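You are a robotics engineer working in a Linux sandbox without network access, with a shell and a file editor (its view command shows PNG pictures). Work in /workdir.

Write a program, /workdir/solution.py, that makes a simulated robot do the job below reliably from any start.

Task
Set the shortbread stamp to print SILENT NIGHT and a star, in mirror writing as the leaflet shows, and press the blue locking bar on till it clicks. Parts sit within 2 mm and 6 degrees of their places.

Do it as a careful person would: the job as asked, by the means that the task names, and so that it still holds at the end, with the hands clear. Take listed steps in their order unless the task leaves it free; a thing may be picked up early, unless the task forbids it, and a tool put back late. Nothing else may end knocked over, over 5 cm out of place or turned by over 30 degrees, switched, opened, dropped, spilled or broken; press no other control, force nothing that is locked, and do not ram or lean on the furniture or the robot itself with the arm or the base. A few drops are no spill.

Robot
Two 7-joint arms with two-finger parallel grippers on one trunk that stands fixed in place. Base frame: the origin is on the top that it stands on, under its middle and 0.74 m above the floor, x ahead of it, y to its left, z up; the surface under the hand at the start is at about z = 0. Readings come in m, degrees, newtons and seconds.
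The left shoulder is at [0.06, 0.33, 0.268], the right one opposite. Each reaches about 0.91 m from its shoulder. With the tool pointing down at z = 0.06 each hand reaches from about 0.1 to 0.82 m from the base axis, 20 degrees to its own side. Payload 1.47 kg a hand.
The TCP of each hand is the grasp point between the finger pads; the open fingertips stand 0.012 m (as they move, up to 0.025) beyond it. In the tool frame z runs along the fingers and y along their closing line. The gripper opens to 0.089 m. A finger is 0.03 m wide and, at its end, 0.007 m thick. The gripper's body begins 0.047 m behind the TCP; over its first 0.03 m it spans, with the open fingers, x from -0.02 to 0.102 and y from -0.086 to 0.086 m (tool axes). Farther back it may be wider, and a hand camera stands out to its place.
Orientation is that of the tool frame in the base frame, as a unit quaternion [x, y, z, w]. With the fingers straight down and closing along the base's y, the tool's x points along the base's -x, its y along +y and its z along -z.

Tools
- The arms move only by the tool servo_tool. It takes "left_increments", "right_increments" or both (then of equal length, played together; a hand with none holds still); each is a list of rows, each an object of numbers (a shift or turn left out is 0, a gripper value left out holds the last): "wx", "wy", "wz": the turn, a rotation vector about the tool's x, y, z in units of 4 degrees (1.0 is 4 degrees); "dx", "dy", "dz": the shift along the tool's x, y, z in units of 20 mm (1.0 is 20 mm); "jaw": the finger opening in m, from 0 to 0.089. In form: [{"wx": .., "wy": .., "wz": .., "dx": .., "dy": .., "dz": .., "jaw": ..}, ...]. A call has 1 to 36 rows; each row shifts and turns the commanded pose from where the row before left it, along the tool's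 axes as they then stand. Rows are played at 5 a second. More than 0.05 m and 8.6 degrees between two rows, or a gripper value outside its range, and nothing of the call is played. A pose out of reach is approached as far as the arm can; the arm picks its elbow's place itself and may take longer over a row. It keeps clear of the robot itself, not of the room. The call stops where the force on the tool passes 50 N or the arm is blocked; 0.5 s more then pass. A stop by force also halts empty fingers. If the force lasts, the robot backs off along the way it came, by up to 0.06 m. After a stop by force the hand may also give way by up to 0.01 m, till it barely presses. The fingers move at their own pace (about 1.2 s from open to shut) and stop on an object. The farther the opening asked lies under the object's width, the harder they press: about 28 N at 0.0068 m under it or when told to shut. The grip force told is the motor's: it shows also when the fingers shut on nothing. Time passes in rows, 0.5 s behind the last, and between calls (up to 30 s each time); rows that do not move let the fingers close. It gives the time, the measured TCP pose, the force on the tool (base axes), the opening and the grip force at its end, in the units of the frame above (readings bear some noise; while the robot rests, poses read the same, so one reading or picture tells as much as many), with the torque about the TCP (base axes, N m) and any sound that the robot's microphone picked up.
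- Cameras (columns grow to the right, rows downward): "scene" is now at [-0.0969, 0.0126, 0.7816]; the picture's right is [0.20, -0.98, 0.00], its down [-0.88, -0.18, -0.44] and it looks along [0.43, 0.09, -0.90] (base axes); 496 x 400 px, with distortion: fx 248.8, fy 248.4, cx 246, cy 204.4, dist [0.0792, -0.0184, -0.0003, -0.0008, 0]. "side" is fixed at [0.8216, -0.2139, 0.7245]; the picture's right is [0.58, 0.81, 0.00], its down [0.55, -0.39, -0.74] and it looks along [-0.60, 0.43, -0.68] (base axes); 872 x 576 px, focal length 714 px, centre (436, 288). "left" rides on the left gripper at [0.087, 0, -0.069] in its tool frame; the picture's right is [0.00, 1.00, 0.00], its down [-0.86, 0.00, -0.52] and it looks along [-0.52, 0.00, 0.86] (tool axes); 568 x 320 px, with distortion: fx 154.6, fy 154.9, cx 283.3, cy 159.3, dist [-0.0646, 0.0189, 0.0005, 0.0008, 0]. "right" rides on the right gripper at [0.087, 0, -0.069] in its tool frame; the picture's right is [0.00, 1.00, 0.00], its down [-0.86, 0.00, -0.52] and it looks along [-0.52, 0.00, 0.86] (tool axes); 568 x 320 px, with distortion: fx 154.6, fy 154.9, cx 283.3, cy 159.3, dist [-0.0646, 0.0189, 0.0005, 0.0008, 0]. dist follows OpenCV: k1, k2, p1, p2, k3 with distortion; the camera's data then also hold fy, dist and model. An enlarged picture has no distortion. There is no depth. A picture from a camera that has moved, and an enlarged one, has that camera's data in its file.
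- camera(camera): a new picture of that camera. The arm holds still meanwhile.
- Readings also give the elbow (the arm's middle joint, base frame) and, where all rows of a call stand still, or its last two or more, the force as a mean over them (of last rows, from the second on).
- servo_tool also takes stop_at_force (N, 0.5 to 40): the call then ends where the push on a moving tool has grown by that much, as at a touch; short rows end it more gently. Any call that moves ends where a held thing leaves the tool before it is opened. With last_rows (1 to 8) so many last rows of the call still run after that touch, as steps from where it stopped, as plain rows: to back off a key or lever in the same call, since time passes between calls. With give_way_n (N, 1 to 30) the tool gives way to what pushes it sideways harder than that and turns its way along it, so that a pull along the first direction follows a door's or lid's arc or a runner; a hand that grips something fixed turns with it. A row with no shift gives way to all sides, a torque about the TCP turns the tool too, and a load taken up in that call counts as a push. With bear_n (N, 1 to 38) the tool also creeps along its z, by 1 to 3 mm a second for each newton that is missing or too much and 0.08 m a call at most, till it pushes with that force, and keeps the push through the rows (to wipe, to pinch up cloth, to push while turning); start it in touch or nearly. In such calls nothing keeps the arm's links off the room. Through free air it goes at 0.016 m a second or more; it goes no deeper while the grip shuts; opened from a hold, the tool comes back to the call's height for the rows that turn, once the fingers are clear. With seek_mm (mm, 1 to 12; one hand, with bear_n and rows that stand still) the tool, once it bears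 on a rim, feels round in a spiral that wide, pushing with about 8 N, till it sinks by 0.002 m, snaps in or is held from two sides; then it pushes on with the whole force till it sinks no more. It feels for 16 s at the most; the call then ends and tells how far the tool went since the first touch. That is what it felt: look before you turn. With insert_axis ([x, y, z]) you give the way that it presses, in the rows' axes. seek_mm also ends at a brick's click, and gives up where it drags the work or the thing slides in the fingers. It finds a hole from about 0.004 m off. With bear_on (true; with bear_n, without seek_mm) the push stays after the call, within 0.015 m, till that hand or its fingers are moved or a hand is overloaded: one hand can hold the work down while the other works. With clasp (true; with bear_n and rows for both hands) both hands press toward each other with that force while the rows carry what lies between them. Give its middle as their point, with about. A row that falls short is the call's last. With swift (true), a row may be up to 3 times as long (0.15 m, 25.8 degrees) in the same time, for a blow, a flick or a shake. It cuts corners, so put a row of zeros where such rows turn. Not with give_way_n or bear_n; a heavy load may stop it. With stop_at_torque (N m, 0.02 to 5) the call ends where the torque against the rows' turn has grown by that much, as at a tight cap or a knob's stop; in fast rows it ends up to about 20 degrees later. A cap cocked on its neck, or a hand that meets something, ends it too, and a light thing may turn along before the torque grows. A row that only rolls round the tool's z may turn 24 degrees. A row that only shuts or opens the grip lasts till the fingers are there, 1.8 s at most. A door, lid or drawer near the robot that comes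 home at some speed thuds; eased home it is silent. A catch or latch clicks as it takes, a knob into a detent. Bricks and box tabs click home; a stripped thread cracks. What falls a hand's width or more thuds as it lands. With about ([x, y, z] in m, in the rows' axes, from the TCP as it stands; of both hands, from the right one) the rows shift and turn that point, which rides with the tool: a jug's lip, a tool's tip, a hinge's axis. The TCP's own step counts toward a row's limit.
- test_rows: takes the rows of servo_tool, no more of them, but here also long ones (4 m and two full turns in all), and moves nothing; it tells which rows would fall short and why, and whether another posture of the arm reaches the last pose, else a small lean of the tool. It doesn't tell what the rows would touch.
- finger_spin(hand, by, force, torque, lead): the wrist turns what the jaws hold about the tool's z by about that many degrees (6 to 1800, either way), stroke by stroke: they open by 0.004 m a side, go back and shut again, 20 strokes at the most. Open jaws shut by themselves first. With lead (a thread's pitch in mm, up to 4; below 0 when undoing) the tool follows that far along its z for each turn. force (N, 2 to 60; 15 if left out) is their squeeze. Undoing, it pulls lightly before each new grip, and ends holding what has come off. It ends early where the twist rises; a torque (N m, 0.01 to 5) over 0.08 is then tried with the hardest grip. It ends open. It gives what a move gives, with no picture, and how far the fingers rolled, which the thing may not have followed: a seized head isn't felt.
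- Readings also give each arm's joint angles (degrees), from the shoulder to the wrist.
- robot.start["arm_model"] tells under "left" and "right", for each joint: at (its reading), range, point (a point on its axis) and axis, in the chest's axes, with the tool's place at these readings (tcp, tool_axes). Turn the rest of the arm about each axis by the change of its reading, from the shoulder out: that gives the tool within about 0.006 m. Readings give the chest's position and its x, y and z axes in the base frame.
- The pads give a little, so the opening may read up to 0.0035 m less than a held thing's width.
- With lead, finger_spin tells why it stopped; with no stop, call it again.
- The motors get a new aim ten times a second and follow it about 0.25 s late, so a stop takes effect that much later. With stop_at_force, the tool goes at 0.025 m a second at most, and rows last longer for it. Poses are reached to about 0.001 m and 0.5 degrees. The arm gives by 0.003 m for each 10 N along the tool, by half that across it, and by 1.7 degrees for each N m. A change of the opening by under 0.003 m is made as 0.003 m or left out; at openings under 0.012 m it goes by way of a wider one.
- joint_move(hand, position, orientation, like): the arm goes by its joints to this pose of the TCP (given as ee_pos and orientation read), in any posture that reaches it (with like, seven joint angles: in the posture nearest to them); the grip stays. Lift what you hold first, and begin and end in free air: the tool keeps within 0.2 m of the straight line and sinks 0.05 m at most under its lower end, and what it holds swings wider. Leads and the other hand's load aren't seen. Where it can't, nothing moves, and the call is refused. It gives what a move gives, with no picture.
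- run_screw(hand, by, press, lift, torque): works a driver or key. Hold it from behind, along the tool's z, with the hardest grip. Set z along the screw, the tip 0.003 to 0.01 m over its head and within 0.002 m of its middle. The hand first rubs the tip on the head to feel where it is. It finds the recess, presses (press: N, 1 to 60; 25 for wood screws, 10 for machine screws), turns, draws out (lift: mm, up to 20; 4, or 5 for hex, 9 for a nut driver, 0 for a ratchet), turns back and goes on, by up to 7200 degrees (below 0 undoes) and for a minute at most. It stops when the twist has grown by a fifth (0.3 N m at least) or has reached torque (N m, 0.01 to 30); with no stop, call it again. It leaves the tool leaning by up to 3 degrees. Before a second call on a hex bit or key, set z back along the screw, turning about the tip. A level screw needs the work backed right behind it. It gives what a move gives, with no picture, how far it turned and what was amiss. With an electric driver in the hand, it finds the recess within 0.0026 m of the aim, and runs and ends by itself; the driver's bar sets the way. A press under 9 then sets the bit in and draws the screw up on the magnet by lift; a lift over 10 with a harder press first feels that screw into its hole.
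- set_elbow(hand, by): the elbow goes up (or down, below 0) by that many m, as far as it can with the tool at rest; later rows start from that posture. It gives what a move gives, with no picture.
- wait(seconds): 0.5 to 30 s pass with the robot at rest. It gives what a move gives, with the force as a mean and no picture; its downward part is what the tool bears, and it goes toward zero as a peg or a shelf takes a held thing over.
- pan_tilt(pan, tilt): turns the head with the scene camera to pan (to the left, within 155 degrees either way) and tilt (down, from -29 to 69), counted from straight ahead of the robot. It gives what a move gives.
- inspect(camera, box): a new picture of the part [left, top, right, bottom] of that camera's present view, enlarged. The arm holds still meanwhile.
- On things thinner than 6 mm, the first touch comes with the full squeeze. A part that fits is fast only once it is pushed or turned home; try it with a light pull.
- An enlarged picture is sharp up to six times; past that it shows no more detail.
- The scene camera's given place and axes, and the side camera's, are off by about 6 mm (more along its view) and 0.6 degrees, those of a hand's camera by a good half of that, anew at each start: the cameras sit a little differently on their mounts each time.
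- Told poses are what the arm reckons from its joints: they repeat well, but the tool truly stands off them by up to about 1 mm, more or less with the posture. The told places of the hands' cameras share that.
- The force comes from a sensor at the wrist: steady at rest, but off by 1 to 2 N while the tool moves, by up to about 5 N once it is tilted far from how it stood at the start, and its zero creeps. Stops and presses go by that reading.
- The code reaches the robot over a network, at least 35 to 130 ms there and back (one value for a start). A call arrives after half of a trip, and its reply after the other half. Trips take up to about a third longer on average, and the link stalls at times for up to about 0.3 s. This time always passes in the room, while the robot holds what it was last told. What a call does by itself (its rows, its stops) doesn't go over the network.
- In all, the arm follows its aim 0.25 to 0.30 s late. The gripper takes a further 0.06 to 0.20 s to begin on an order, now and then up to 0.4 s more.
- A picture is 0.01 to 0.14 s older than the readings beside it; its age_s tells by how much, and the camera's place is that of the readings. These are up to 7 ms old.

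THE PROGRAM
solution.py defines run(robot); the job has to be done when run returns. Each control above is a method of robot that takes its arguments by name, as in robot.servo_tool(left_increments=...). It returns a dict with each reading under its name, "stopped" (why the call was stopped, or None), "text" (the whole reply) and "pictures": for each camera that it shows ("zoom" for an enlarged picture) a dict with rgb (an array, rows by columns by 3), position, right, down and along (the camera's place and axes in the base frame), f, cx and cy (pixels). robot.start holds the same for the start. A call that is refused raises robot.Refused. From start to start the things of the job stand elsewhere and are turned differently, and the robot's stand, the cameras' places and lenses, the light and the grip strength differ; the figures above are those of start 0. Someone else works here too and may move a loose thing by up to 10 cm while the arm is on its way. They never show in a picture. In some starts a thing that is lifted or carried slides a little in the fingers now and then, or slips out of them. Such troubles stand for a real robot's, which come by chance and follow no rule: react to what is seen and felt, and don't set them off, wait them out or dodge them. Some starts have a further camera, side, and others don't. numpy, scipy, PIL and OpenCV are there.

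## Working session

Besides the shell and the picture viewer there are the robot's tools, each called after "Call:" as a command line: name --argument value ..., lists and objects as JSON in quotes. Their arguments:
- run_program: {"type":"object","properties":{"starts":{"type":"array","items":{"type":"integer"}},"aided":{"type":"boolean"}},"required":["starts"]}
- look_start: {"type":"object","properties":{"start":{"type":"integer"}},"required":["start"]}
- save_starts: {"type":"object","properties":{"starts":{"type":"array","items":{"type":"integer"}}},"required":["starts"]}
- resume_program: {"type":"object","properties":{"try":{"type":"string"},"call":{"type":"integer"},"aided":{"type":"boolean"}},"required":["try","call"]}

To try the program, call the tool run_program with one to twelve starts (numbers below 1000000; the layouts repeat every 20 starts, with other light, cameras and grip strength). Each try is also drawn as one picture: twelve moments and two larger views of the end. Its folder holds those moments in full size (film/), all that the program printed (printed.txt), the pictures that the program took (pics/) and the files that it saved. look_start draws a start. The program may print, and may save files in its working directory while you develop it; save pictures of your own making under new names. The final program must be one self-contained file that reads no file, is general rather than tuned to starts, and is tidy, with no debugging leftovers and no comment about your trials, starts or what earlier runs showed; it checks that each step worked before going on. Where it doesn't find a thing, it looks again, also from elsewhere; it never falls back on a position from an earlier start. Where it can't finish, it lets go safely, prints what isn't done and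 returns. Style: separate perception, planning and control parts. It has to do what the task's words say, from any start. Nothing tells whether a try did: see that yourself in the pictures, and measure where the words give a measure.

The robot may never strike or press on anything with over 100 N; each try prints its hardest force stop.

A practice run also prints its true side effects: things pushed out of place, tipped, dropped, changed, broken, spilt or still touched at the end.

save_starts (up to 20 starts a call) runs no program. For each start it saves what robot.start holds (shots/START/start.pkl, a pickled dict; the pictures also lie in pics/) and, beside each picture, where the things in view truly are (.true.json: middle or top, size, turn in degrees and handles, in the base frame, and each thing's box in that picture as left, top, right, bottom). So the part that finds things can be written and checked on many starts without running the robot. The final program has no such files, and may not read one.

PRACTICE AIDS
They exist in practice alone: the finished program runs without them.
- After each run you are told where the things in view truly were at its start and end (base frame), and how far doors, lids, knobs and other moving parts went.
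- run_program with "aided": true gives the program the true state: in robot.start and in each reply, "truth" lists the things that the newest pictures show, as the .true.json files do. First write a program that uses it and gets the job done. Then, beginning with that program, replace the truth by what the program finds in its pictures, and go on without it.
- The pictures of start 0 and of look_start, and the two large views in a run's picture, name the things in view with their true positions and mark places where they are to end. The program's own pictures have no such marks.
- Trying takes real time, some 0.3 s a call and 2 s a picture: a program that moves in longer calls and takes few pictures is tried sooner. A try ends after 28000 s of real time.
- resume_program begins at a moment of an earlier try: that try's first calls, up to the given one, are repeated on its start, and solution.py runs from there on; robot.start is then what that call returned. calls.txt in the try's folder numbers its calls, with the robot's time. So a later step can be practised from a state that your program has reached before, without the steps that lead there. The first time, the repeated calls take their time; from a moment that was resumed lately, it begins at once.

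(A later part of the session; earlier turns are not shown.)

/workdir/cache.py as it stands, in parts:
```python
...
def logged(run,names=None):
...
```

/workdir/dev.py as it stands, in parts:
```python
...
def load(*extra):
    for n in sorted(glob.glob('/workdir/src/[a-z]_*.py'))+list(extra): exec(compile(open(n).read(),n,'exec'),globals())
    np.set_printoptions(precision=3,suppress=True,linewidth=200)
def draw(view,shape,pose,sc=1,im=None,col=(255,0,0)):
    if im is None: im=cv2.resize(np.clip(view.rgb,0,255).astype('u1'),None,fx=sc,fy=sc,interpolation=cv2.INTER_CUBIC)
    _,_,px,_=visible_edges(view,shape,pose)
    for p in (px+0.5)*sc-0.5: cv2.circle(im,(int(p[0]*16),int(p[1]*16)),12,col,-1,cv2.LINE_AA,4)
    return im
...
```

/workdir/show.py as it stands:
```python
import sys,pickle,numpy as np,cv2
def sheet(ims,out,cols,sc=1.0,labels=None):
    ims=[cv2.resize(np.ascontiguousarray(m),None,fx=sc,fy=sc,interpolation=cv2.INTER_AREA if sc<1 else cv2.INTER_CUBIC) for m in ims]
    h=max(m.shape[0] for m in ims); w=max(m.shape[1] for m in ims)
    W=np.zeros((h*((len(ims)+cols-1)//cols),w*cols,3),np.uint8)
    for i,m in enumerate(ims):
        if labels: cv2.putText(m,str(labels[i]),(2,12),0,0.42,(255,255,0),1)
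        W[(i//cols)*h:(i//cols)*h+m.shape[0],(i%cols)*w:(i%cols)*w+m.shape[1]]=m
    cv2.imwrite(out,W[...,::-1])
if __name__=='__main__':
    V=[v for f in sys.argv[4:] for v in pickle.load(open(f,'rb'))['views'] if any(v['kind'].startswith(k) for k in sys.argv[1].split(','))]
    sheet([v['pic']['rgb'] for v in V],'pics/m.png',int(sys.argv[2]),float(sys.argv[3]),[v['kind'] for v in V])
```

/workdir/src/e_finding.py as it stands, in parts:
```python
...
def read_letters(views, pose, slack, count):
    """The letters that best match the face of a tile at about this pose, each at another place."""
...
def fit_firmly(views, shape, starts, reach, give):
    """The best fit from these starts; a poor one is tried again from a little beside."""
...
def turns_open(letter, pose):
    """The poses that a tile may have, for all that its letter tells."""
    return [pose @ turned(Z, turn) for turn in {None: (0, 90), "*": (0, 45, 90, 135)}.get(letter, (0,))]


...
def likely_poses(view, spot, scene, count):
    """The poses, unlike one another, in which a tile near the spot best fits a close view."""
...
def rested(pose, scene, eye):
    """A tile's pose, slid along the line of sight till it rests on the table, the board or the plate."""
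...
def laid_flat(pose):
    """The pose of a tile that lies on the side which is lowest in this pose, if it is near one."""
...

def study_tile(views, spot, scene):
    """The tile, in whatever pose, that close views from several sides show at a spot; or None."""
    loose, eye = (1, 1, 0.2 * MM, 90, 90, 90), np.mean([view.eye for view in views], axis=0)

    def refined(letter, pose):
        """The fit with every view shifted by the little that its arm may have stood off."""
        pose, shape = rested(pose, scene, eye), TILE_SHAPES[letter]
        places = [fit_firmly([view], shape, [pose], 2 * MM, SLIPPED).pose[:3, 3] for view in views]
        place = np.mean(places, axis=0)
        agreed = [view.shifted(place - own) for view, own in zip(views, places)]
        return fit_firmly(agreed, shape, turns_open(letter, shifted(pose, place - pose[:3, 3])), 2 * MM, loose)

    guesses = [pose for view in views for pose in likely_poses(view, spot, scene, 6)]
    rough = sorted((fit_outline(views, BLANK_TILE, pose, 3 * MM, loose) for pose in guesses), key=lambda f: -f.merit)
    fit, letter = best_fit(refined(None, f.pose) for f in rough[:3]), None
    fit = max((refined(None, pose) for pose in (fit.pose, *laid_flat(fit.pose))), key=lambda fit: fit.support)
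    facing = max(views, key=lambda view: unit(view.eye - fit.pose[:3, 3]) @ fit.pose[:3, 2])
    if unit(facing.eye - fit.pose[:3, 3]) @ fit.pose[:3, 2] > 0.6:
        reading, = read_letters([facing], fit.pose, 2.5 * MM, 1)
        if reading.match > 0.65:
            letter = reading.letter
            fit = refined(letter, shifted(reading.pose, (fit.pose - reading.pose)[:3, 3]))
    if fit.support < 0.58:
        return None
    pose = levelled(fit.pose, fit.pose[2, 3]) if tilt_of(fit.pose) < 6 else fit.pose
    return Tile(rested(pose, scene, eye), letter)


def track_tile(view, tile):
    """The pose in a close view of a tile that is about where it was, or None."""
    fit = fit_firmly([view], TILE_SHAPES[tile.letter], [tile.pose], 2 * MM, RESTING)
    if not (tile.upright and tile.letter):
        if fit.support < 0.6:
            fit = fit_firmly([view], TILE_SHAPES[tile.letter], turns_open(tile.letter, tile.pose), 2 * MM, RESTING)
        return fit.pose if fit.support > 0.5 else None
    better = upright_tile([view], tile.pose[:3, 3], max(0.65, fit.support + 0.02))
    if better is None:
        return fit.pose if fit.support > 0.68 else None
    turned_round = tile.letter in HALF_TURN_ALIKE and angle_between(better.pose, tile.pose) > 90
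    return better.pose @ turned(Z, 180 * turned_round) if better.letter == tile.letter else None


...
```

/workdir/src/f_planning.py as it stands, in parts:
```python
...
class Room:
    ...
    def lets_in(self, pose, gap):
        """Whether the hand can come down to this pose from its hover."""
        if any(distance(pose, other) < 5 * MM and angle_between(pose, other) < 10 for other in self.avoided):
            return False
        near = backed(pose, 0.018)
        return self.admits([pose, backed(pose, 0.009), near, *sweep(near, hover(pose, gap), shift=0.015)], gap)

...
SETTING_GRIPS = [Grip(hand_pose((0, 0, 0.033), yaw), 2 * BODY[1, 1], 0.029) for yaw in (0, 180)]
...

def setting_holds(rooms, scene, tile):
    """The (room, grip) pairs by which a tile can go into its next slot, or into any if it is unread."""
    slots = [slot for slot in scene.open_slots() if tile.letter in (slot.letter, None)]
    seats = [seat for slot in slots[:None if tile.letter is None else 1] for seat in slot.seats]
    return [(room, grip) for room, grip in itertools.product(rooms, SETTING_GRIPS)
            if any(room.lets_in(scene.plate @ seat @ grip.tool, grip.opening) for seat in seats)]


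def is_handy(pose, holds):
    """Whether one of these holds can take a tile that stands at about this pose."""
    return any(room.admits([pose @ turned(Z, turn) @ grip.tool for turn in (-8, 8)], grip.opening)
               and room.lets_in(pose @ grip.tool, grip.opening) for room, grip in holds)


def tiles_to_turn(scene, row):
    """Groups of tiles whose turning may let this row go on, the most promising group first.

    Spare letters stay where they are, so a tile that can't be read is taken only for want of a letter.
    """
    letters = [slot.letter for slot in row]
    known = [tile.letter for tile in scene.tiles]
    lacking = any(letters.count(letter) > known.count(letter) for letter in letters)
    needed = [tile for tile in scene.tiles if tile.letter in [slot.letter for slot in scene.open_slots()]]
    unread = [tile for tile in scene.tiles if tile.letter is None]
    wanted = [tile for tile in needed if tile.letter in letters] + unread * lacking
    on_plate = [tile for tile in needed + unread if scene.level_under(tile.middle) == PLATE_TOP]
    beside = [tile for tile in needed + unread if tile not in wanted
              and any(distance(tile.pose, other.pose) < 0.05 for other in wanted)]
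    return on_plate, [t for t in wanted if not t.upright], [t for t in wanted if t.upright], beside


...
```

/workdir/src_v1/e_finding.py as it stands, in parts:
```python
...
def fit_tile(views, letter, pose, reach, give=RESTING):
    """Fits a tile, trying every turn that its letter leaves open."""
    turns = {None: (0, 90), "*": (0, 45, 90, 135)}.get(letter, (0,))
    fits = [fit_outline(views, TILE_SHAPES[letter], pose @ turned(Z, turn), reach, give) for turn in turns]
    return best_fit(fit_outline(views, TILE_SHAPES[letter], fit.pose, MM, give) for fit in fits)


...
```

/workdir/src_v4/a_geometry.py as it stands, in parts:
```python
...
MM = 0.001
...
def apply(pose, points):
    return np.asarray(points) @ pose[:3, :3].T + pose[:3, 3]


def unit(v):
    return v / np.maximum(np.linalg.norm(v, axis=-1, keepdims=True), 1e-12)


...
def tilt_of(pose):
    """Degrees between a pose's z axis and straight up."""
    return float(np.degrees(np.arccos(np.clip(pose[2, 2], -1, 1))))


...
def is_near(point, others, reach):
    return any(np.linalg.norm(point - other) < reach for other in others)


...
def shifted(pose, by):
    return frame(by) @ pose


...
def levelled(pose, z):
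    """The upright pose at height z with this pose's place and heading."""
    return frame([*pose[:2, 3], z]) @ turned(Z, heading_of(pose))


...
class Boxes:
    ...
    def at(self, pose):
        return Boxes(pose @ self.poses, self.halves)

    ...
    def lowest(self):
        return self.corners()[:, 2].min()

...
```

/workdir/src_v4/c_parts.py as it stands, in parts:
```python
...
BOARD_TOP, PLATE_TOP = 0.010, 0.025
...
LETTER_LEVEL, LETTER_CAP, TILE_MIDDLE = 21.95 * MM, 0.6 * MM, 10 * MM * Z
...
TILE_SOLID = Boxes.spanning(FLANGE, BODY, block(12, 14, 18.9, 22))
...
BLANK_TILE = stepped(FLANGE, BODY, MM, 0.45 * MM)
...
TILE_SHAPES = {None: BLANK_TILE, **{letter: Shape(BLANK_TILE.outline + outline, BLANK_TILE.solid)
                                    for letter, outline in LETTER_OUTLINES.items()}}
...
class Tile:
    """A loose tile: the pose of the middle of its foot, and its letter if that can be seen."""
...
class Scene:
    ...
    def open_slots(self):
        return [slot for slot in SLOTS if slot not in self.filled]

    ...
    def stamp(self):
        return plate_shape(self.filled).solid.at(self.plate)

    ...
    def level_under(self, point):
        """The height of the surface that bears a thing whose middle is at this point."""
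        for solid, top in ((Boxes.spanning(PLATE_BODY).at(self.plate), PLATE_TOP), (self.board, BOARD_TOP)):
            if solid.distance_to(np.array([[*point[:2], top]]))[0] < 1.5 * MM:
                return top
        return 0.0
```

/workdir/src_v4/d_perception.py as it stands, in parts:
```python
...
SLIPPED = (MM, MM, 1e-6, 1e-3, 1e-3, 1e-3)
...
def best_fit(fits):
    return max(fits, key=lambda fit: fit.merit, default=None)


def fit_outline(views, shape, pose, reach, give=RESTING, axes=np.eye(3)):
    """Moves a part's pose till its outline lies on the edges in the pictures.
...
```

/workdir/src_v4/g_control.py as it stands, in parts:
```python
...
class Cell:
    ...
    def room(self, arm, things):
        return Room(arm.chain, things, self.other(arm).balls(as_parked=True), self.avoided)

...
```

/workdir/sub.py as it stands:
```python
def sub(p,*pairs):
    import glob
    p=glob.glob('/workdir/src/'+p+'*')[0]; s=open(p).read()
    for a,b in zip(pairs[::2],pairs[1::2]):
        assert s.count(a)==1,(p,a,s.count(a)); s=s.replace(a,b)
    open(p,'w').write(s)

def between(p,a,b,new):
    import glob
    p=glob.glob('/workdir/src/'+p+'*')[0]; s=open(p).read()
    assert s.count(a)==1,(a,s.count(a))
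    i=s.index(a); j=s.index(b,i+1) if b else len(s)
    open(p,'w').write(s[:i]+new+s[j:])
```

View /workdir/pics/m.png

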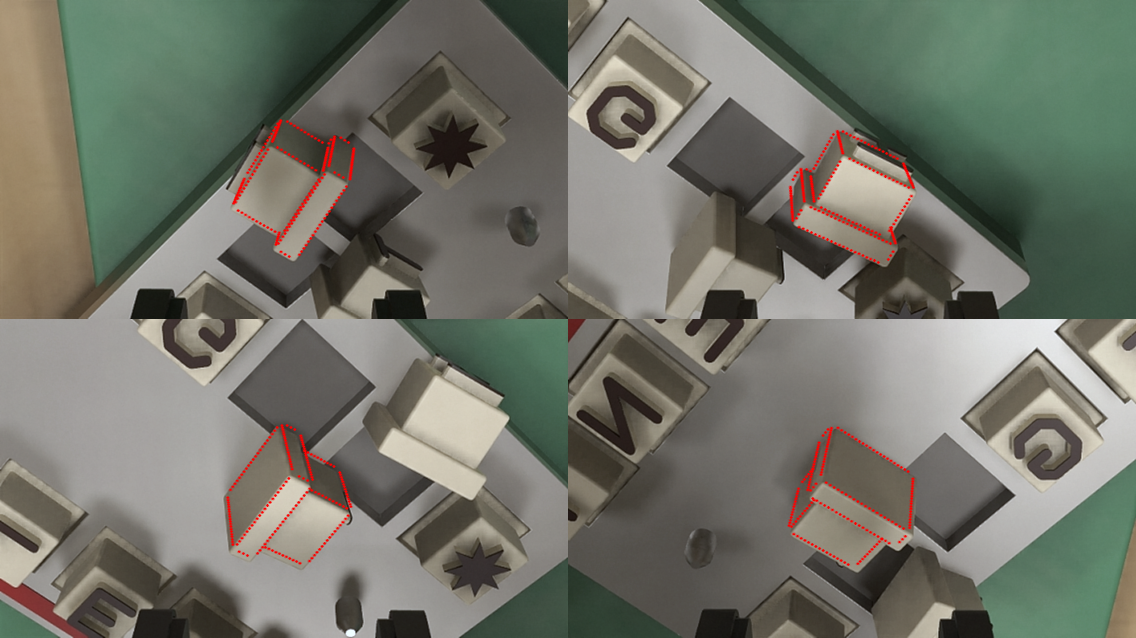

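```bash
cd /workdir; python3 - <<'E'
from sub import *
between('f_','def setting_holds(','def is_handy(','''def setting_holds(rooms, scene, tile):
    """The (room, grip) pairs by which a tile can go into its next slot, or into any if it is unread.

    A tile that lies on the plate has to come off even while no slot is free for it.
    """
    slots = [slot for slot in scene.open_slots() if tile.letter in (slot.letter, None)]
    seats = [seat for slot in slots[:None if tile.letter is None else 1] for seat in slot.seats]
    pairs = list(itertools.product(rooms, SETTING_GRIPS))
    holds = [(room, grip) for room, grip in pairs
             if any(room.lets_in(scene.plate @ seat @ grip.tool, grip.opening) for seat in seats)]
    return holds or pairs * scene.is_on_plate(tile.middle)


''')
sub('f_','if scene.level_under(tile.middle) == PLATE_TOP]','if scene.is_on_plate(tile.middle)]')
sub('c_','''                return top
        return 0.0
''','''                return top
        return 0.0

    def is_on_plate(self, point):
        return self.level_under(point) == PLATE_TOP

    def is_set_at(self, point):
        """Whether a tile that is set has its middle at about this point."""
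        return is_near(point, [apply(self.plate @ slot.seat, TILE_MIDDLE) for slot in self.filled], 0.012)
''')
between('e_','def study_tile(','def track_tile(','''def fit_tile(views, guesses, settle, rise):
    """The tile that fits the views best, from these guesses at its pose; or None.

    settle brings a pose to the height that it must have, and rise is how far (m) that may be off.
    """
    loose = (1, 1, rise, 90, 90, 90)

    def refined(letter, pose):
        """The fit with every view shifted by the little that its arm may have stood off."""
        pose, shape = settle(pose), TILE_SHAPES[letter]
        places = [fit_firmly([view], shape, [pose], 2 * MM, SLIPPED).pose[:3, 3] for view in views]
        place = np.mean(places, axis=0)
        agreed = [view.shifted(place - own) for view, own in zip(views, places)]
        return fit_firmly(agreed, shape, turns_open(letter, shifted(pose, place - pose[:3, 3])), 2 * MM, loose)

    rough = sorted((fit_outline(views, BLANK_TILE, pose, 3 * MM, loose) for pose in guesses), key=lambda f: -f.merit)
    fit, letter = best_fit(refined(None, f.pose) for f in rough[:3]), None
    fit = max((refined(None, pose) for pose in (fit.pose, *laid_flat(fit.pose))), key=lambda fit: fit.support)
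    facing = max(views, key=lambda view: unit(view.eye - fit.pose[:3, 3]) @ fit.pose[:3, 2])
    if unit(facing.eye - fit.pose[:3, 3]) @ fit.pose[:3, 2] > 0.6:
        reading, = read_letters([facing], fit.pose, 2.5 * MM, 1)
        if reading.match > 0.65:
            letter = reading.letter
            fit = refined(letter, shifted(reading.pose, (fit.pose - reading.pose)[:3, 3]))
    if fit.support < 0.58:
        return None
    return Tile(settle(levelled(fit.pose, fit.pose[2, 3]) if tilt_of(fit.pose) < 6 else fit.pose), letter)


def study_tile(views, spot, scene):
    """The loose tile, in whatever pose, that close views from several sides show at a spot; or None.

    It is first taken to rest on the board or the table. Failing that, it may be propped up on something.
    """
    eye, tile = np.mean([view.eye for view in views], axis=0), None
    guesses = [(view, pose) for view in views for pose in likely_poses(view, spot, scene, 6)]
    if not scene.is_on_plate(spot):
        tile = fit_tile(views, [pose for _, pose in guesses], lambda pose: rested(pose, scene, eye), 0.2 * MM)
    if tile is None and len(views) > 1:
        lifted = [shifted(pose, lift * MM * unit(view.eye - spot)) for view, pose in guesses for lift in (0, 6, 12, 18)]
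        tile = fit_tile(views, lifted, lambda pose: pose, 3 * MM)
    return None if tile is None or scene.is_set_at(tile.middle) else tile


''')
E
cat > t_prop.py <<'E'
import dev; dev.load(); from dev import *
import cache
TRUE={'026_start301':[(0.219,0.009,0.036),(0.242,-0.023,0.036)],'026_start312':[(0.269,0.064,0.04)],'026_start317':[(0.189,0.024,0.048)]}
mode=sys.argv[1]
for run in sys.argv[2:]:
    L=cache.logged(run,('study_tile',)); ims=[]; labs=[]
    for n,k,a,o in L:
        views,spot,scene=a
        if (mode=='plate')!=scene.is_on_plate(spot): continue
        if mode=='off' and o is not None: continue
        if scene.is_on_plate(spot):
            spot=np.append(spot[:2],PLATE_TOP+0.016)
            for v in views: v.blockers=v.blockers+scene.stamp()
        t=time.process_time(); r=study_tile(views,spot,scene)
        D=lambda o:'None' if o is None else f'{o.letter} {np.round(o.middle*1e3,1)} t{tilt_of(o.pose):.0f} low {TILE_SOLID.at(o.pose).lowest()*1e3:.1f}'
        print(run[-3:],k,len(views),np.round(spot[:2]*1e3),'old',D(o),'| new',D(r),'%.1fs'%(time.process_time()-t),flush=True)
        if r is not None: ims+=[draw(v,BLANK_TILE,r.pose) for v in views[-2:]]; labs+=[k,k]
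    if ims: sheet(ims[:24],f'pics/p{run[-3:]}.png',4,0.7,labs[:24])
E
ls runs/026*/log.pk; timeout 570 python3 t_prop.py plate 026_start312
```

```text
runs/026_start301/log.pk
runs/026_start312/log.pk
runs/026_start318/log.pkTraceback (most recent call last):
  File "/workdir/t_prop.py", line 6, in <module>
    L=cache.logged(run,('study_tile',)); ims=[]; labs=[]
  File "/workdir/cache.py", line 26, in logged
    L=[e for e in pickle.load(open(f,'rb')) if names is None or e[0] in names]
                  ~~~~~~~~~~~^^^^^^^^^^^^^^
EOFError: Ran out of input
```

```bash
cd /workdir; ls; cat /tmp/l1.txt /tmp/l2.txt | tail -20; ls -la runs/026*/log.pk; free -g; wc -l src/*
```

```text
__pycache__
build.py
cache.py
calls.py
collect.py
data
dev.py
drops.py
exp1.py
exp2.py
exp3.py
exp4.py
exp5.py
exp6.py
exp7.py
final_v3.py
final_v4.py
fmt2.py
lastviews.py
lib0.py
mklog.py
mont.py
pics
rec.py
runs
shots
show.py
solution.py
solve7.py
src
src_old
src_v1
src_v2
src_v3
src_v4
start0
state.py
sub.py
t.py
t2.py
t_110.py
t_205.py
t_205b.py
t_226.py
t_301.py
t_cover.py
t_dims.py
t_esc.py
t_foot.py
t_glyph.py
t_held.py
t_held2.py
t_kin.py
t_onplate.py
t_park.py
t_plate.py
t_plate2.py
t_prop.py
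t_seated.py
t_spots.py
t_study.py
t_syn.py
t_tile.py
t_tint.py
t_tp.py
t_track.py
trace.py
troubles.py
unused.py
-rw-r--r-- 1 agent agent 357649868 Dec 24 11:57 runs/026_start301/log.pk
-rw-r--r-- 1 agent agent 217047749 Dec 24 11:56 runs/026_start312/log.pk
-rw-r--r-- 1 agent agent 278122199 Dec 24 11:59 runs/026_start318/log.pk
               total        used        free      shared  buff/cache   available
Mem:               3           0           3           0           0           3
Swap:              0           0           0
   171 src/a_geometry.py
   120 src/b_robot.py
   267 src/c_parts.py
   206 src/d_perception.py
   482 src/e_finding.py
   393 src/f_planning.py
   263 src/g_control.py
   115 src/h_looking.py
   176 src/i_handling.py
   105 src/j_job.py
  2298 total
```

```bash
cd /workdir; cat src/e_finding.py
```

```text
# =============================================================================
# Perception: finding the board, the leaflet, the plate and the bar
# =============================================================================

def work_area(y, side):
    """The corners of the part of the table that one arm looks over from a place at this y."""
    return np.array([(x, y + side * aside, 0) for x in (0.08, 0.52) for aside in (-0.19, 0.34)])


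def table_map(views, level):
    return Patch(views, frame((0.32, 0, level)), (0.27, 0.66), MM)


def opened(mask, size):
    """The mask without its parts that are thinner than size."""
    disc = cv2.getStructuringElement(cv2.MORPH_ELLIPSE, (size, size))
    return cv2.morphologyEx(mask.astype(np.uint8), cv2.MORPH_OPEN, disc) > 0


def closed(mask, size):
    return ~opened(~mask, size)


def blobs(mask, least_area):
    """The connected parts of a mask, the largest first."""
    _, labels, stats, _ = cv2.connectedComponentsWithStats(mask.astype(np.uint8))
    areas = stats[:, cv2.CC_STAT_AREA]
    return [labels == k for k in np.argsort(-areas) if k and areas[k] >= least_area]


def rectangle_around(points):
    """The level pose (x along its length), the length and the width of the least rectangle."""
    middle, sizes, angle = cv2.minAreaRect((points[:, :2] / MM).astype(np.float32))
    pose = frame([*np.array(middle) * MM, points[0, 2]]) @ turned(Z, angle + 90 * (sizes[1] > sizes[0]))
    return pose, max(sizes) * MM, min(sizes) * MM


def is_green(green, blue):
    return (green > 0.14) & (green > blue)


def is_blue(green, blue):
    return blue - green > 0.22


def table_tint(patch, board):
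    """The tints of the table top beside the board."""
    around = patch.seen & patch.covered_by(board.grown(np.array([0.05, 0.05, 0])))
    around &= ~patch.covered_by(board.grown(4 * MM))
    return [np.median(tint[around]) for tint in patch.tints()] if around.any() else [-0.2, -0.55]


def find_board(stations):
    """The green board's box, from the pictures of one or more places."""
    patches = [table_map(views, BOARD_TOP) for views in stations]
    parts = [patch.points[blob] for patch in patches
             for blob in blobs(opened(patch.seen & is_green(*patch.tints()), 9), 4000)]
    if not parts:
        return None
    pose, length, width = rectangle_around(np.concatenate(parts))
    return Boxes.spanning(block(length / MM - 1, width / MM - 1, -BOARD_TOP / MM, 0)).at(pose)


def find_leaflet(stations, board):
    """The leaflet that leans behind the board; if it isn't made out, a wall along the board."""
    far_edge, foot = board.corners()[:, 0].max(), []
    for views in stations:
        patch = table_map(views, 0)
        wood = table_tint(patch, board)[1]
        paper = patch.seen & (patch.tints()[1] > 0.55 * wood) & ~patch.covered_by(board.grown(3 * MM))
        paper &= patch.points[..., 0] > far_edge - 0.03
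        paper &= np.abs(patch.points[..., 1] - board.poses[0, 1, 3]) < 0.38
        for blob in blobs(opened(closed(paper, 21), 35), 2500)[:1]:
            rows = np.flatnonzero(blob.any(axis=1))
            foot.append(patch.points[rows, blob[rows].argmax(axis=1), :2])
    foot = np.concatenate(foot) if foot else np.zeros((0, 2))
    if len(foot) > 100:
        straight = np.abs(foot[:, 0] - np.percentile(foot[:, 0], 30)) < 0.015
        for tolerance in (8 * MM, 3 * MM, 2 * MM):
            line = np.polyfit(foot[straight, 1], foot[straight, 0], 1)
            straight = np.abs(np.polyval(line, foot[:, 1]) - foot[:, 0]) < tolerance
            if straight.sum() < 100:
                break
        else:
            return leaflet_box(line[1], line[0], foot[straight, 1].min() - 0.02, foot[straight, 1].max() + 0.02)
    return leaflet_box(far_edge)


def track_plate(views, pose, filled, give=AS_SEEN):
    """The plate near a known pose, or None. Seated letters guide the fit where no pocket shows."""
    def settled(start):
        guided = fit_outline(views, Shape(joined([shape.outline, *letters]), shape.solid), start, 3 * MM, give)
        return fit_outline(views, shape, guided.pose, 1.5 * MM, np.minimum(give, NEARLY_KNOWN))

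    shape = plate_shape(filled)
    letters = [LETTER_OUTLINES[slot.letter][::4].moved(slot.seat[:3, 3]) for slot in filled]
    fit = settled(pose)
    if fit.support < 0.9:
        beside = [settled(shifted(pose, 1.5 * MM * way)) for way in (X, -X, Y, -Y)]
        fit = max(fit, *beside, key=lambda fit: fit.support)
    return fit if fit.support > 0.7 and fit.samples > 60 else None


def find_plate(views, filled, give=AS_SEEN):
    """The plate, found by its red stripe, of which a part may be hidden or in glare; or None."""
    patch, shape, fits = table_map(views, PLATE_TOP), plate_shape(filled), []
    green = patch.tints()[0]
    redder = cv2.morphologyEx(green, cv2.MORPH_BLACKHAT, np.ones((15, 15)))
    for blob in blobs(closed(patch.seen & (redder > 0.22) & (green < -0.25), 5), 150):
        stripe, length, width = rectangle_around(patch.points[blob])
        if 0.05 < length < 0.19 and width < 0.016:
            steps = int(np.ceil(max(STRIPE[1, 0] - length / 2, MM) / (7 * MM)))
            for turn, step in itertools.product((0, 180), range(-steps, steps + 1)):
                pose = stripe @ turned(Z, turn) @ frame(7 * MM * step * X - STRIPE_MIDDLE)
                fits.append(fit_outline(views, shape, pose, 4 * MM, give))
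    return track_plate(views, max(fits, key=lambda fit: fit.support).pose, filled, give) if fits else None


def white_of(view, plate):
    """The colour that a camera gives to the plate's white."""
    colour = np.median(Patch([view], plate, (0.05, 0.015), MM).rgb, axis=(0, 1))
    return colour / colour.mean()


def find_bar(stations, scene):
    """The bar's rough pose, from its blue, or None."""
    patches, fits = [table_map(views, BOARD_TOP + 0.012) for views in stations], []
    masks = [patch.seen & is_blue(*patch.tints()) & ~patch.covered_by(scene.leaflet) for patch in patches]
    eye = np.mean([patch.eye for patch in patches], axis=0)
    for blob in blobs(opened(closed(np.any(masks, axis=0), 9), 15), 3000)[:3]:
        pose, length, width = rectangle_around(patches[0].points[blob])
        if 0.13 < length < 0.2 and width < 0.075:
            on_plate = BAR.solid.at(pose).gap_to(scene.stamp()) < 0
            levels = (0.004, 0.011, 0.017) + (0.026, 0.034, 0.042) * on_plate
            for z, along in itertools.product(levels, (0, -5 * MM, 5 * MM)):
                top = slide_to_level(eye, apply(pose, along * X), z + BLADE[1, 2])
                guess = levelled(shifted(pose, top - pose[:3, 3]), z)
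                fits.append(fit_outline(sum(stations, []), BAR, guess, 4 * MM, (1, 1, 4 * MM, 4, 4, 90)))
    return best_fit(fits).pose if fits else None


def track_bar(view, pose):
    """The bar near a known pose, of which the height is least sure; or None."""
    give = (1, 1, 3 * MM, 2, 2, 90)
    starts = [shifted(pose, rise * MM * Z) for rise in (0, -7, 7, -14, 14)]
    fits = [fit_outline([view], BAR, start, reach * MM, give) for start in starts for reach in (2, 5)]
    fit = max((fit_outline([view], BAR, fit.pose, 1.5 * MM, give) for fit in fits), key=lambda fit: fit.support)
    return fit if fit.support > 0.5 else None


# =============================================================================
# Perception: finding and reading tiles
# =============================================================================

TILE_TINT, TILE_YELLOWNESS = (-0.04, -0.2), 0.08
READING_STEP, READING_RADIUS = 0.75 * MM, 12


def pocket_tint(patch, scene):
    """The blue tint of the plate where there is no glare, judged from its pockets and from the tiles in them."""
    blue, tints = patch.tints()[1], []
    for slot in SLOTS:
        filled = slot in scene.filled
        face = Boxes.spanning(block(14, 14, 19 * filled, 19 * filled)).at(scene.plate @ slot.seat)
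        if (seen := patch.seen & patch.covered_by(face)).any():
            tints.append(np.median(blue[seen]) + TILE_YELLOWNESS * filled)
    return np.median(tints or [0])


def tile_coloured(patch, scene):
    """The mask of what has a tile's colour on the board, on the plate or on the table nearby."""
    green, blue = patch.tints()
    wood = table_tint(patch, scene.board)
    toward_tile = np.subtract(TILE_TINT, wood)
    likeness = ((green - wood[0]) * toward_tile[0] + (blue - wood[1]) * toward_tile[1]) / (toward_tile @ toward_tile)
    on_board = patch.covered_by(scene.board.grown(np.array([-3 * MM, -3 * MM, 0])))
    mask = (on_board | (likeness > 0.45)) & ~is_green(green, blue) & ~is_blue(green, blue)
    on_plate = patch.covered_by(Boxes.spanning(PLATE_BODY).at(scene.plate).grown(1.5 * MM))
    yellower = on_plate & (blue < pocket_tint(patch, scene) - TILE_YELLOWNESS / 2) & (green > -0.3)
    mask[on_plate] = closed(opened(yellower, 3), 13)[on_plate]
    return mask & patch.seen & patch.covered_by(scene.board.grown(np.array([0.13, 0.13, 0]))), on_board & ~on_plate


def tile_spots(views, scene):
    """Places in this half of the table where a tile may lie, and boxes round lesser things on the board."""
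    def in_this_half(blob):
        inward = np.sign(views[0].pose[1, 1])
        return inward * (patch.points[blob][:, 1].mean() - scene.board.poses[0, 1, 3]) < 0.015

    patch = table_map(views, BOARD_TOP + 0.012)
    mask, on_board = tile_coloured(patch, scene)
    seated = [TILE_SOLID.at(scene.plate @ slot.seat) for slot in scene.filled]
    mask &= ~patch.covered_by(scene.leaflet + joined([views[0].blockers, *seated]).grown(2 * MM))
    spots, boxes = [], [NO_BOXES]
    for blob in filter(in_this_half, blobs(opened(closed(mask, 5), 11), 130)):
        points = patch.points[blob]
        pose, length, width = rectangle_around(points)
        if length < 0.09 and (width > 0.016 or length < 0.035):
            order = np.argsort(apply(inverse(pose), points)[:, 0])
            spots += [points[part].mean(axis=0) for part in np.array_split(order, 1 + len(points) // 950)]
            mask &= cv2.dilate(blob.astype(np.uint8), np.ones((9, 9))) == 0
    for blob in filter(in_this_half, blobs(opened(mask & on_board, 5), 40)):
        pose, length, width = rectangle_around(slide_to_level(patch.eye, patch.points[blob], BOARD_TOP + 0.006))
        boxes.append(Boxes.spanning(block(length / MM, width / MM, -6, 2)).at(pose))
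    return spots, joined(boxes)


def normalised(rows):
    return unit(rows - rows.mean(axis=-1, keepdims=True))


@functools.cache
def letter_patterns():
    """The disc that is read, and for every letter and turn how bright it looks there."""
    x, y = np.meshgrid(*[np.arange(-READING_RADIUS, READING_RADIUS + 1)] * 2)
    disc = np.hypot(x, y) <= READING_RADIUS + 0.3
    points = np.column_stack([x[disc], y[disc], 0 * x[disc]]) * READING_STEP
    names, patterns = [], []
    for letter in LETTERS:
        blurred = cv2.GaussianBlur(255 - letter_mask(letter), (0, 0), 14)
        for turn in np.arange(0, 360, 7.5):
            columns, rows, _ = np.round(apply(turned(Z, -turn), points) / MM * 20 + 200).astype(int).T
            names.append((letter, turn))
            patterns.append(blurred[rows, columns])
    return disc, names, normalised(np.array(patterns, np.float32))


@dataclass
class Reading:
    """A letter, the tile pose that it stands for and how well it matches, up to 1."""
    letter: str
    pose: np.ndarray
    match: float


def read_letters(views, pose, slack, count):
    """The letters that best match the face of a tile at about this pose, each at another place."""
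    disc, names, patterns = letter_patterns()
    patch = Patch(views, pose @ frame(LETTER_LEVEL * Z), [slack + READING_RADIUS * READING_STEP] * 2, READING_STEP)
    windows = np.lib.stride_tricks.sliding_window_view(np.log(patch.rgb.mean(axis=2) + 10), disc.shape)
    matches, readings = normalised(windows[:, :, disc]) @ patterns.T, []
    for _ in range(count):
        row, column, best = np.unravel_index(matches.argmax(), matches.shape)
        letter, turn = names[best]
        foot = patch.point_at((column + READING_RADIUS, row + READING_RADIUS)) - LETTER_LEVEL * pose[:3, 2]
        readings.append(Reading(letter, shifted(pose, foot - pose[:3, 3]) @ turned(Z, turn), float(matches.max())))
        matches[max(row - 3, 0):row + 4, max(column - 3, 0):column + 4] = -1
    return readings


def fit_firmly(views, shape, starts, reach, give):
    """The best fit from these starts; a poor one is tried again from a little beside."""
    def settled(start):
        return fit_outline(views, shape, fit_outline(views, shape, start, reach, give).pose, MM, give)

    fit = best_fit(map(settled, starts))
    if 0.25 < fit.support < 0.72:
        fit = best_fit([fit] + [settled(shifted(fit.pose, 1.4 * MM * way)) for way in (X, -X, Y, -Y)])
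    return fit


def turns_open(letter, pose):
    """The poses that a tile may have, for all that its letter tells."""
    return [pose @ turned(Z, turn) for turn in {None: (0, 90), "*": (0, 45, 90, 135)}.get(letter, (0,))]


def upright_tile(views, foot, least_support):
    """The tile that stands upright with its foot near this point, or None."""
    readings = [reading for reading in read_letters(views, frame(foot), 8 * MM, 3) if reading.match > 0.62]
    for reading in readings:
        fit = fit_firmly(views, TILE_SHAPES[reading.letter], turns_open(reading.letter, reading.pose), 2 * MM, RESTING)
        if fit.support > least_support:
            return Tile(fit.pose, reading.letter)
    return None


def foot_under(spot, view, level):
    """Where a tile that was seen at a spot would stand on this level."""
    return np.append(slide_to_level(view.eye, spot, level + 0.011)[:2], level)


def find_tiles(stations, scene):
    """The tiles that plainly stand on the board, the spots that need a closer look, and clutter."""
    spots, clutter = zip(*(tile_spots(views, scene) for views in stations))
    inner = scene.board.grown(np.array([-0.012, -0.012, 0.05]))
    others = joined([scene.stamp()] + ([] if scene.bar is None else [BAR.solid.at(scene.bar)]))
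    tiles, doubtful = [], []
    for views, found in zip(stations, spots):
        for spot in found:
            if inner.distance_to(spot[None])[0] < 0 and others.distance_to(spot[None])[0] > 0.014:
                tile = upright_tile(views, foot_under(spot, views[0], BOARD_TOP), 0.6)
                if tile and not is_near(tile.middle, [other.middle for other in tiles], 0.015):
                    tiles.append(tile)
    for spot in sum(spots, []):
        if not is_near(spot, [tile.middle for tile in tiles], 0.018) and not is_near(spot, doubtful, 0.015):
            doubtful.append(spot)
    return tiles, doubtful, joined(clutter)


def clutter_at(spots, scene):
    """Boxes for the spots on the board that neither a known tile nor the stamp accounts for."""
    inner = scene.board.grown(np.array([-5 * MM, -5 * MM, 0.05]))
    known = joined([scene.stamp()] + [TILE_SOLID.at(tile.pose) for tile in scene.tiles])
    return Boxes.spanning(*(block(24, 24, -12, 12) + spot for spot in spots
                            if inner.distance_to(spot[None])[0] < 0 and known.distance_to(spot[None])[0] > 0.018))


EDGE_DIRECTIONS, SKETCH_RADIUS, SKETCH_SLACK = 8, 20, 11


@functools.cache
def tile_sketches():
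    """Turns of a tile that is seen along z, and the edge pixels that it shows in each."""
    shape, side = stepped(FLANGE, BODY, 2.2 * MM, 0), 2 * SKETCH_RADIUS + 1
    outline, turns, cells = shape.outline, [], []
    for tilt in range(0, 181, 9):
        for spin in np.linspace(0, 90, max(1, round(10 * np.sin(np.radians(tilt)))), endpoint=False):
            tipped = turned(X, tilt) @ turned(Z, spin)
            sight = tipped[2, :3]
            shown = np.maximum(outline.top @ sight, outline.side @ sight) > 0.02
            shown &= np.abs(np.cross(outline.top, outline.side) @ sight) < 0.95
            seen = outline[shown & ~shape.solid.grown(-0.15 * MM).hide(sight, outline.points)]
            for roll in range(0, 360, 9):
                turn = turned(Z, roll) @ tipped
                x, y, _ = np.round(apply(turn, seen.points - TILE_MIDDLE) / MM).astype(int).T + SKETCH_RADIUS
                along = apply(turn, np.cross(seen.top, seen.side))
                direction = np.round(np.arctan2(-along[:, 0], along[:, 1]) / np.pi * EDGE_DIRECTIONS)
                turns.append(turn)
                cells.append(np.unique((direction.astype(int) % EDGE_DIRECTIONS * side + y) * side + x))
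    starts = np.cumsum([0] + [len(c) for c in cells])
    return turns, sparse.csr_matrix((np.ones(starts[-1], np.float32), np.concatenate(cells), starts),
                                    shape=(len(turns), EDGE_DIRECTIONS * side ** 2))


def edge_maps(patch):
    """For each direction, how clearly an edge runs near each second pixel of a patch."""
    down, right = np.gradient(np.log(cv2.GaussianBlur(patch.rgb, (0, 0), 0.7) + 25), axis=(0, 1))
    xx, yy, xy = (right ** 2).mean(axis=2), (down ** 2).mean(axis=2), (right * down).mean(axis=2)
    strength, angle = np.hypot(xx - yy, 2 * xy), np.arctan2(2 * xy, xx - yy) / 2
    clear, (rows, columns) = strength / (strength + 0.02 ** 2), np.indices(angle.shape, np.float32)
    for way in (-1, 1):
        beside = cv2.remap(strength, columns + way * np.cos(angle), rows + way * np.sin(angle), cv2.INTER_LINEAR)
        clear *= strength >= beside
    maps = [clear * np.cos(angle - np.pi * k / EDGE_DIRECTIONS) ** 12 for k in range(EDGE_DIRECTIONS)]
    return np.array([3.2 * cv2.GaussianBlur(m, (0, 0), 1.5)[::2, ::2] for m in maps], np.float32)


def likely_poses(view, spot, scene, count):
    """The poses, unlike one another, in which a tile near the spot best fits a close view."""
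    turns, sketches = tile_sketches()
    facing = frame(spot) @ swing(Z, unit(view.eye - spot))
    patch = Patch([view], facing, [(SKETCH_RADIUS + SKETCH_SLACK) * MM] * 2, 0.5 * MM)
    windows = np.lib.stride_tricks.sliding_window_view(edge_maps(patch) - 0.33, [2 * SKETCH_SLACK + 1] * 2, (1, 2))
    scores = sketches @ windows.reshape(sketches.shape[1], -1)
    poses = []
    for best in np.argsort(-scores.max(axis=1))[:40 * count]:
        row, column = np.array(divmod(scores[best].argmax(), 2 * SKETCH_SLACK + 1)) - SKETCH_SLACK
        pose = facing @ frame((column * MM, row * MM, 0)) @ turns[best] @ frame(-TILE_MIDDLE)
        if not any(looks_alike(pose, other) for other in poses):
            poses.append(pose)
        if len(poses) == count:
            break
    return [rested(pose, scene, view.eye) for pose in poses]


def looks_alike(a, b):
    """Whether two poses of a blank tile are about the same, but for quarter turns."""
    turn = inverse(a) @ b
    return distance(a, b) < 6 * MM and tilt_of(turn) < 15 and abs(wrap(4 * heading_of(turn))) < 4 * 15


def rested(pose, scene, eye):
    """A tile's pose, slid along the line of sight till it rests on the table, the board or the plate."""
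    middle, lowest = apply(pose, TILE_MIDDLE), TILE_SOLID.at(pose).lowest()
    bearers = (scene.board + Boxes.spanning(PLATE_BODY).at(scene.plate)).grown(np.array([-2.5, -2.5, -1.5]) * MM)
    for level in (0, BOARD_TOP, np.clip(lowest, PLATE_TOP - POCKET_DEPTH, PLATE_TOP)):
        resting = shifted(pose, slide_to_level(eye, middle, level + middle[2] - lowest) - middle)
        if TILE_SOLID.at(resting).gap_to(bearers) > 0:
            break
    return resting


def laid_flat(pose):
    """The pose of a tile that lies on the side which is lowest in this pose, if it is near one."""
    down = -pose[2, :3]
    side = np.sign(down) * (X if abs(down[0]) > abs(down[1]) else Y)
    down_when_flat = pose[:3, :3] @ unit(side + np.tan(np.radians(LYING_TILT - 90)) * Z)
    middle = frame(apply(pose, TILE_MIDDLE))
    return [middle @ swing(down_when_flat, -Z) @ inverse(middle) @ pose] * bool(down_when_flat[2] < -0.85)


def fit_tile(views, guesses, settle, rise):
    """The tile that fits the views best, from these guesses at its pose; or None.

    settle brings a pose to the height that it must have, and rise is how far (m) that may be off.
    """
    loose = (1, 1, rise, 90, 90, 90)

    def refined(letter, pose):
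        """The fit with every view shifted by the little that its arm may have stood off."""
        pose, shape = settle(pose), TILE_SHAPES[letter]
        places = [fit_firmly([view], shape, [pose], 2 * MM, SLIPPED).pose[:3, 3] for view in views]
        place = np.mean(places, axis=0)
        agreed = [view.shifted(place - own) for view, own in zip(views, places)]
        return fit_firmly(agreed, shape, turns_open(letter, shifted(pose, place - pose[:3, 3])), 2 * MM, loose)

    rough = sorted((fit_outline(views, BLANK_TILE, pose, 3 * MM, loose) for pose in guesses), key=lambda f: -f.merit)
    fit, letter = best_fit(refined(None, f.pose) for f in rough[:3]), None
    fit = max((refined(None, pose) for pose in (fit.pose, *laid_flat(fit.pose))), key=lambda fit: fit.support)
    facing = max(views, key=lambda view: unit(view.eye - fit.pose[:3, 3]) @ fit.pose[:3, 2])
    if unit(facing.eye - fit.pose[:3, 3]) @ fit.pose[:3, 2] > 0.6:
        reading, = read_letters([facing], fit.pose, 2.5 * MM, 1)
        if reading.match > 0.65:
            letter = reading.letter
            fit = refined(letter, shifted(reading.pose, (fit.pose - reading.pose)[:3, 3]))
    if fit.support < 0.58:
        return None
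    return Tile(settle(levelled(fit.pose, fit.pose[2, 3]) if tilt_of(fit.pose) < 6 else fit.pose), letter)


def study_tile(views, spot, scene):
    """The loose tile, in whatever pose, that close views from several sides show at a spot; or None.

    It is first taken to rest on the board or the table. Failing that, it may be propped up on something.
    """
    eye, tile = np.mean([view.eye for view in views], axis=0), None
    guesses = [(view, pose) for view in views for pose in likely_poses(view, spot, scene, 6)]
    if not scene.is_on_plate(spot):
        tile = fit_tile(views, [pose for _, pose in guesses], lambda pose: rested(pose, scene, eye), 0.2 * MM)
    if tile is None and len(views) > 1:
        lifted = [shifted(pose, lift * MM * unit(view.eye - spot)) for view, pose in guesses for lift in (0, 6, 12, 18)]
        tile = fit_tile(views, lifted, lambda pose: pose, 3 * MM)
    return None if tile is None or scene.is_set_at(tile.middle) else tile


def track_tile(view, tile):
    """The pose in a close view of a tile that is about where it was, or None."""
    fit = fit_firmly([view], TILE_SHAPES[tile.letter], [tile.pose], 2 * MM, RESTING)
    if not (tile.upright and tile.letter):
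        if fit.support < 0.6:
            fit = fit_firmly([view], TILE_SHAPES[tile.letter], turns_open(tile.letter, tile.pose), 2 * MM, RESTING)
        return fit.pose if fit.support > 0.5 else None
    better = upright_tile([view], tile.pose[:3, 3], max(0.65, fit.support + 0.02))
    if better is None:
        return fit.pose if fit.support > 0.68 else None
    turned_round = tile.letter in HALF_TURN_ALIKE and angle_between(better.pose, tile.pose) > 90
    return better.pose @ turned(Z, 180 * turned_round) if better.letter == tile.letter else None


def track_held(view, shape, tool, held):
    """The pose in the tool's axes of a part between the fingers, where it may have slid; or None."""
    def fitted(look, aside, down):
        give = (0.7 if aside or down else 0.45) * MM
        start = tool @ shifted(held, np.array([aside, 0, down]) * MM)
        fit = fit_outline([view], look, start, 1.5 * MM, (give, 0.6 * MM, give, 0.2, 1, 0.3), tool[:3, :3])
        return replace(fit, support=fit.support - 0.05 * bool(aside or down) - 0.015 * abs(aside))

    fits = [fitted(shape, 0, 0)]
    if fits[0].support < 0.72:
        slides = itertools.product((shape, in_glare(shape)), np.arange(-3, 4, 1.5), np.arange(0, 11, 1.5))
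        fits = itertools.starmap(fitted, slides)
    fit = max(fits, key=lambda fit: fit.support)
    return inverse(tool) @ fit.pose if fit.support > 0.4 else None


def is_seated(views, plate, slot):
    """Whether slanting views show a tile down in this pocket."""
    seat, shape = plate @ slot.seat, TILE_SHAPES[slot.letter]
    above_plate = Shape(shape.outline[shape.outline.points[:, 2] > BODY[0, 2] + MM], shape.solid)
    fit = fit_firmly(views, above_plate, [seat], 1.5 * MM, RESTING)
    return fit.support > 0.62 and distance(fit.pose, seat) < 1.8 * MM and angle_between(fit.pose, seat) < 5


def reads_right(views, plate, slot):
    """Whether the tile in this pocket shows the right letter, the right way up."""
    seat = plate @ slot.seat
    reading, = read_letters(views, seat, 3 * MM, 1)
    period = 45 if slot.letter == "*" else 180 if slot.letter in HALF_TURN_ALIKE else 360
    turn = wrap((heading_of(reading.pose) - heading_of(seat)) * 360 / period) * period / 360
    return reading.letter == slot.letter and reading.match > 0.55 and abs(turn) <= 10
```

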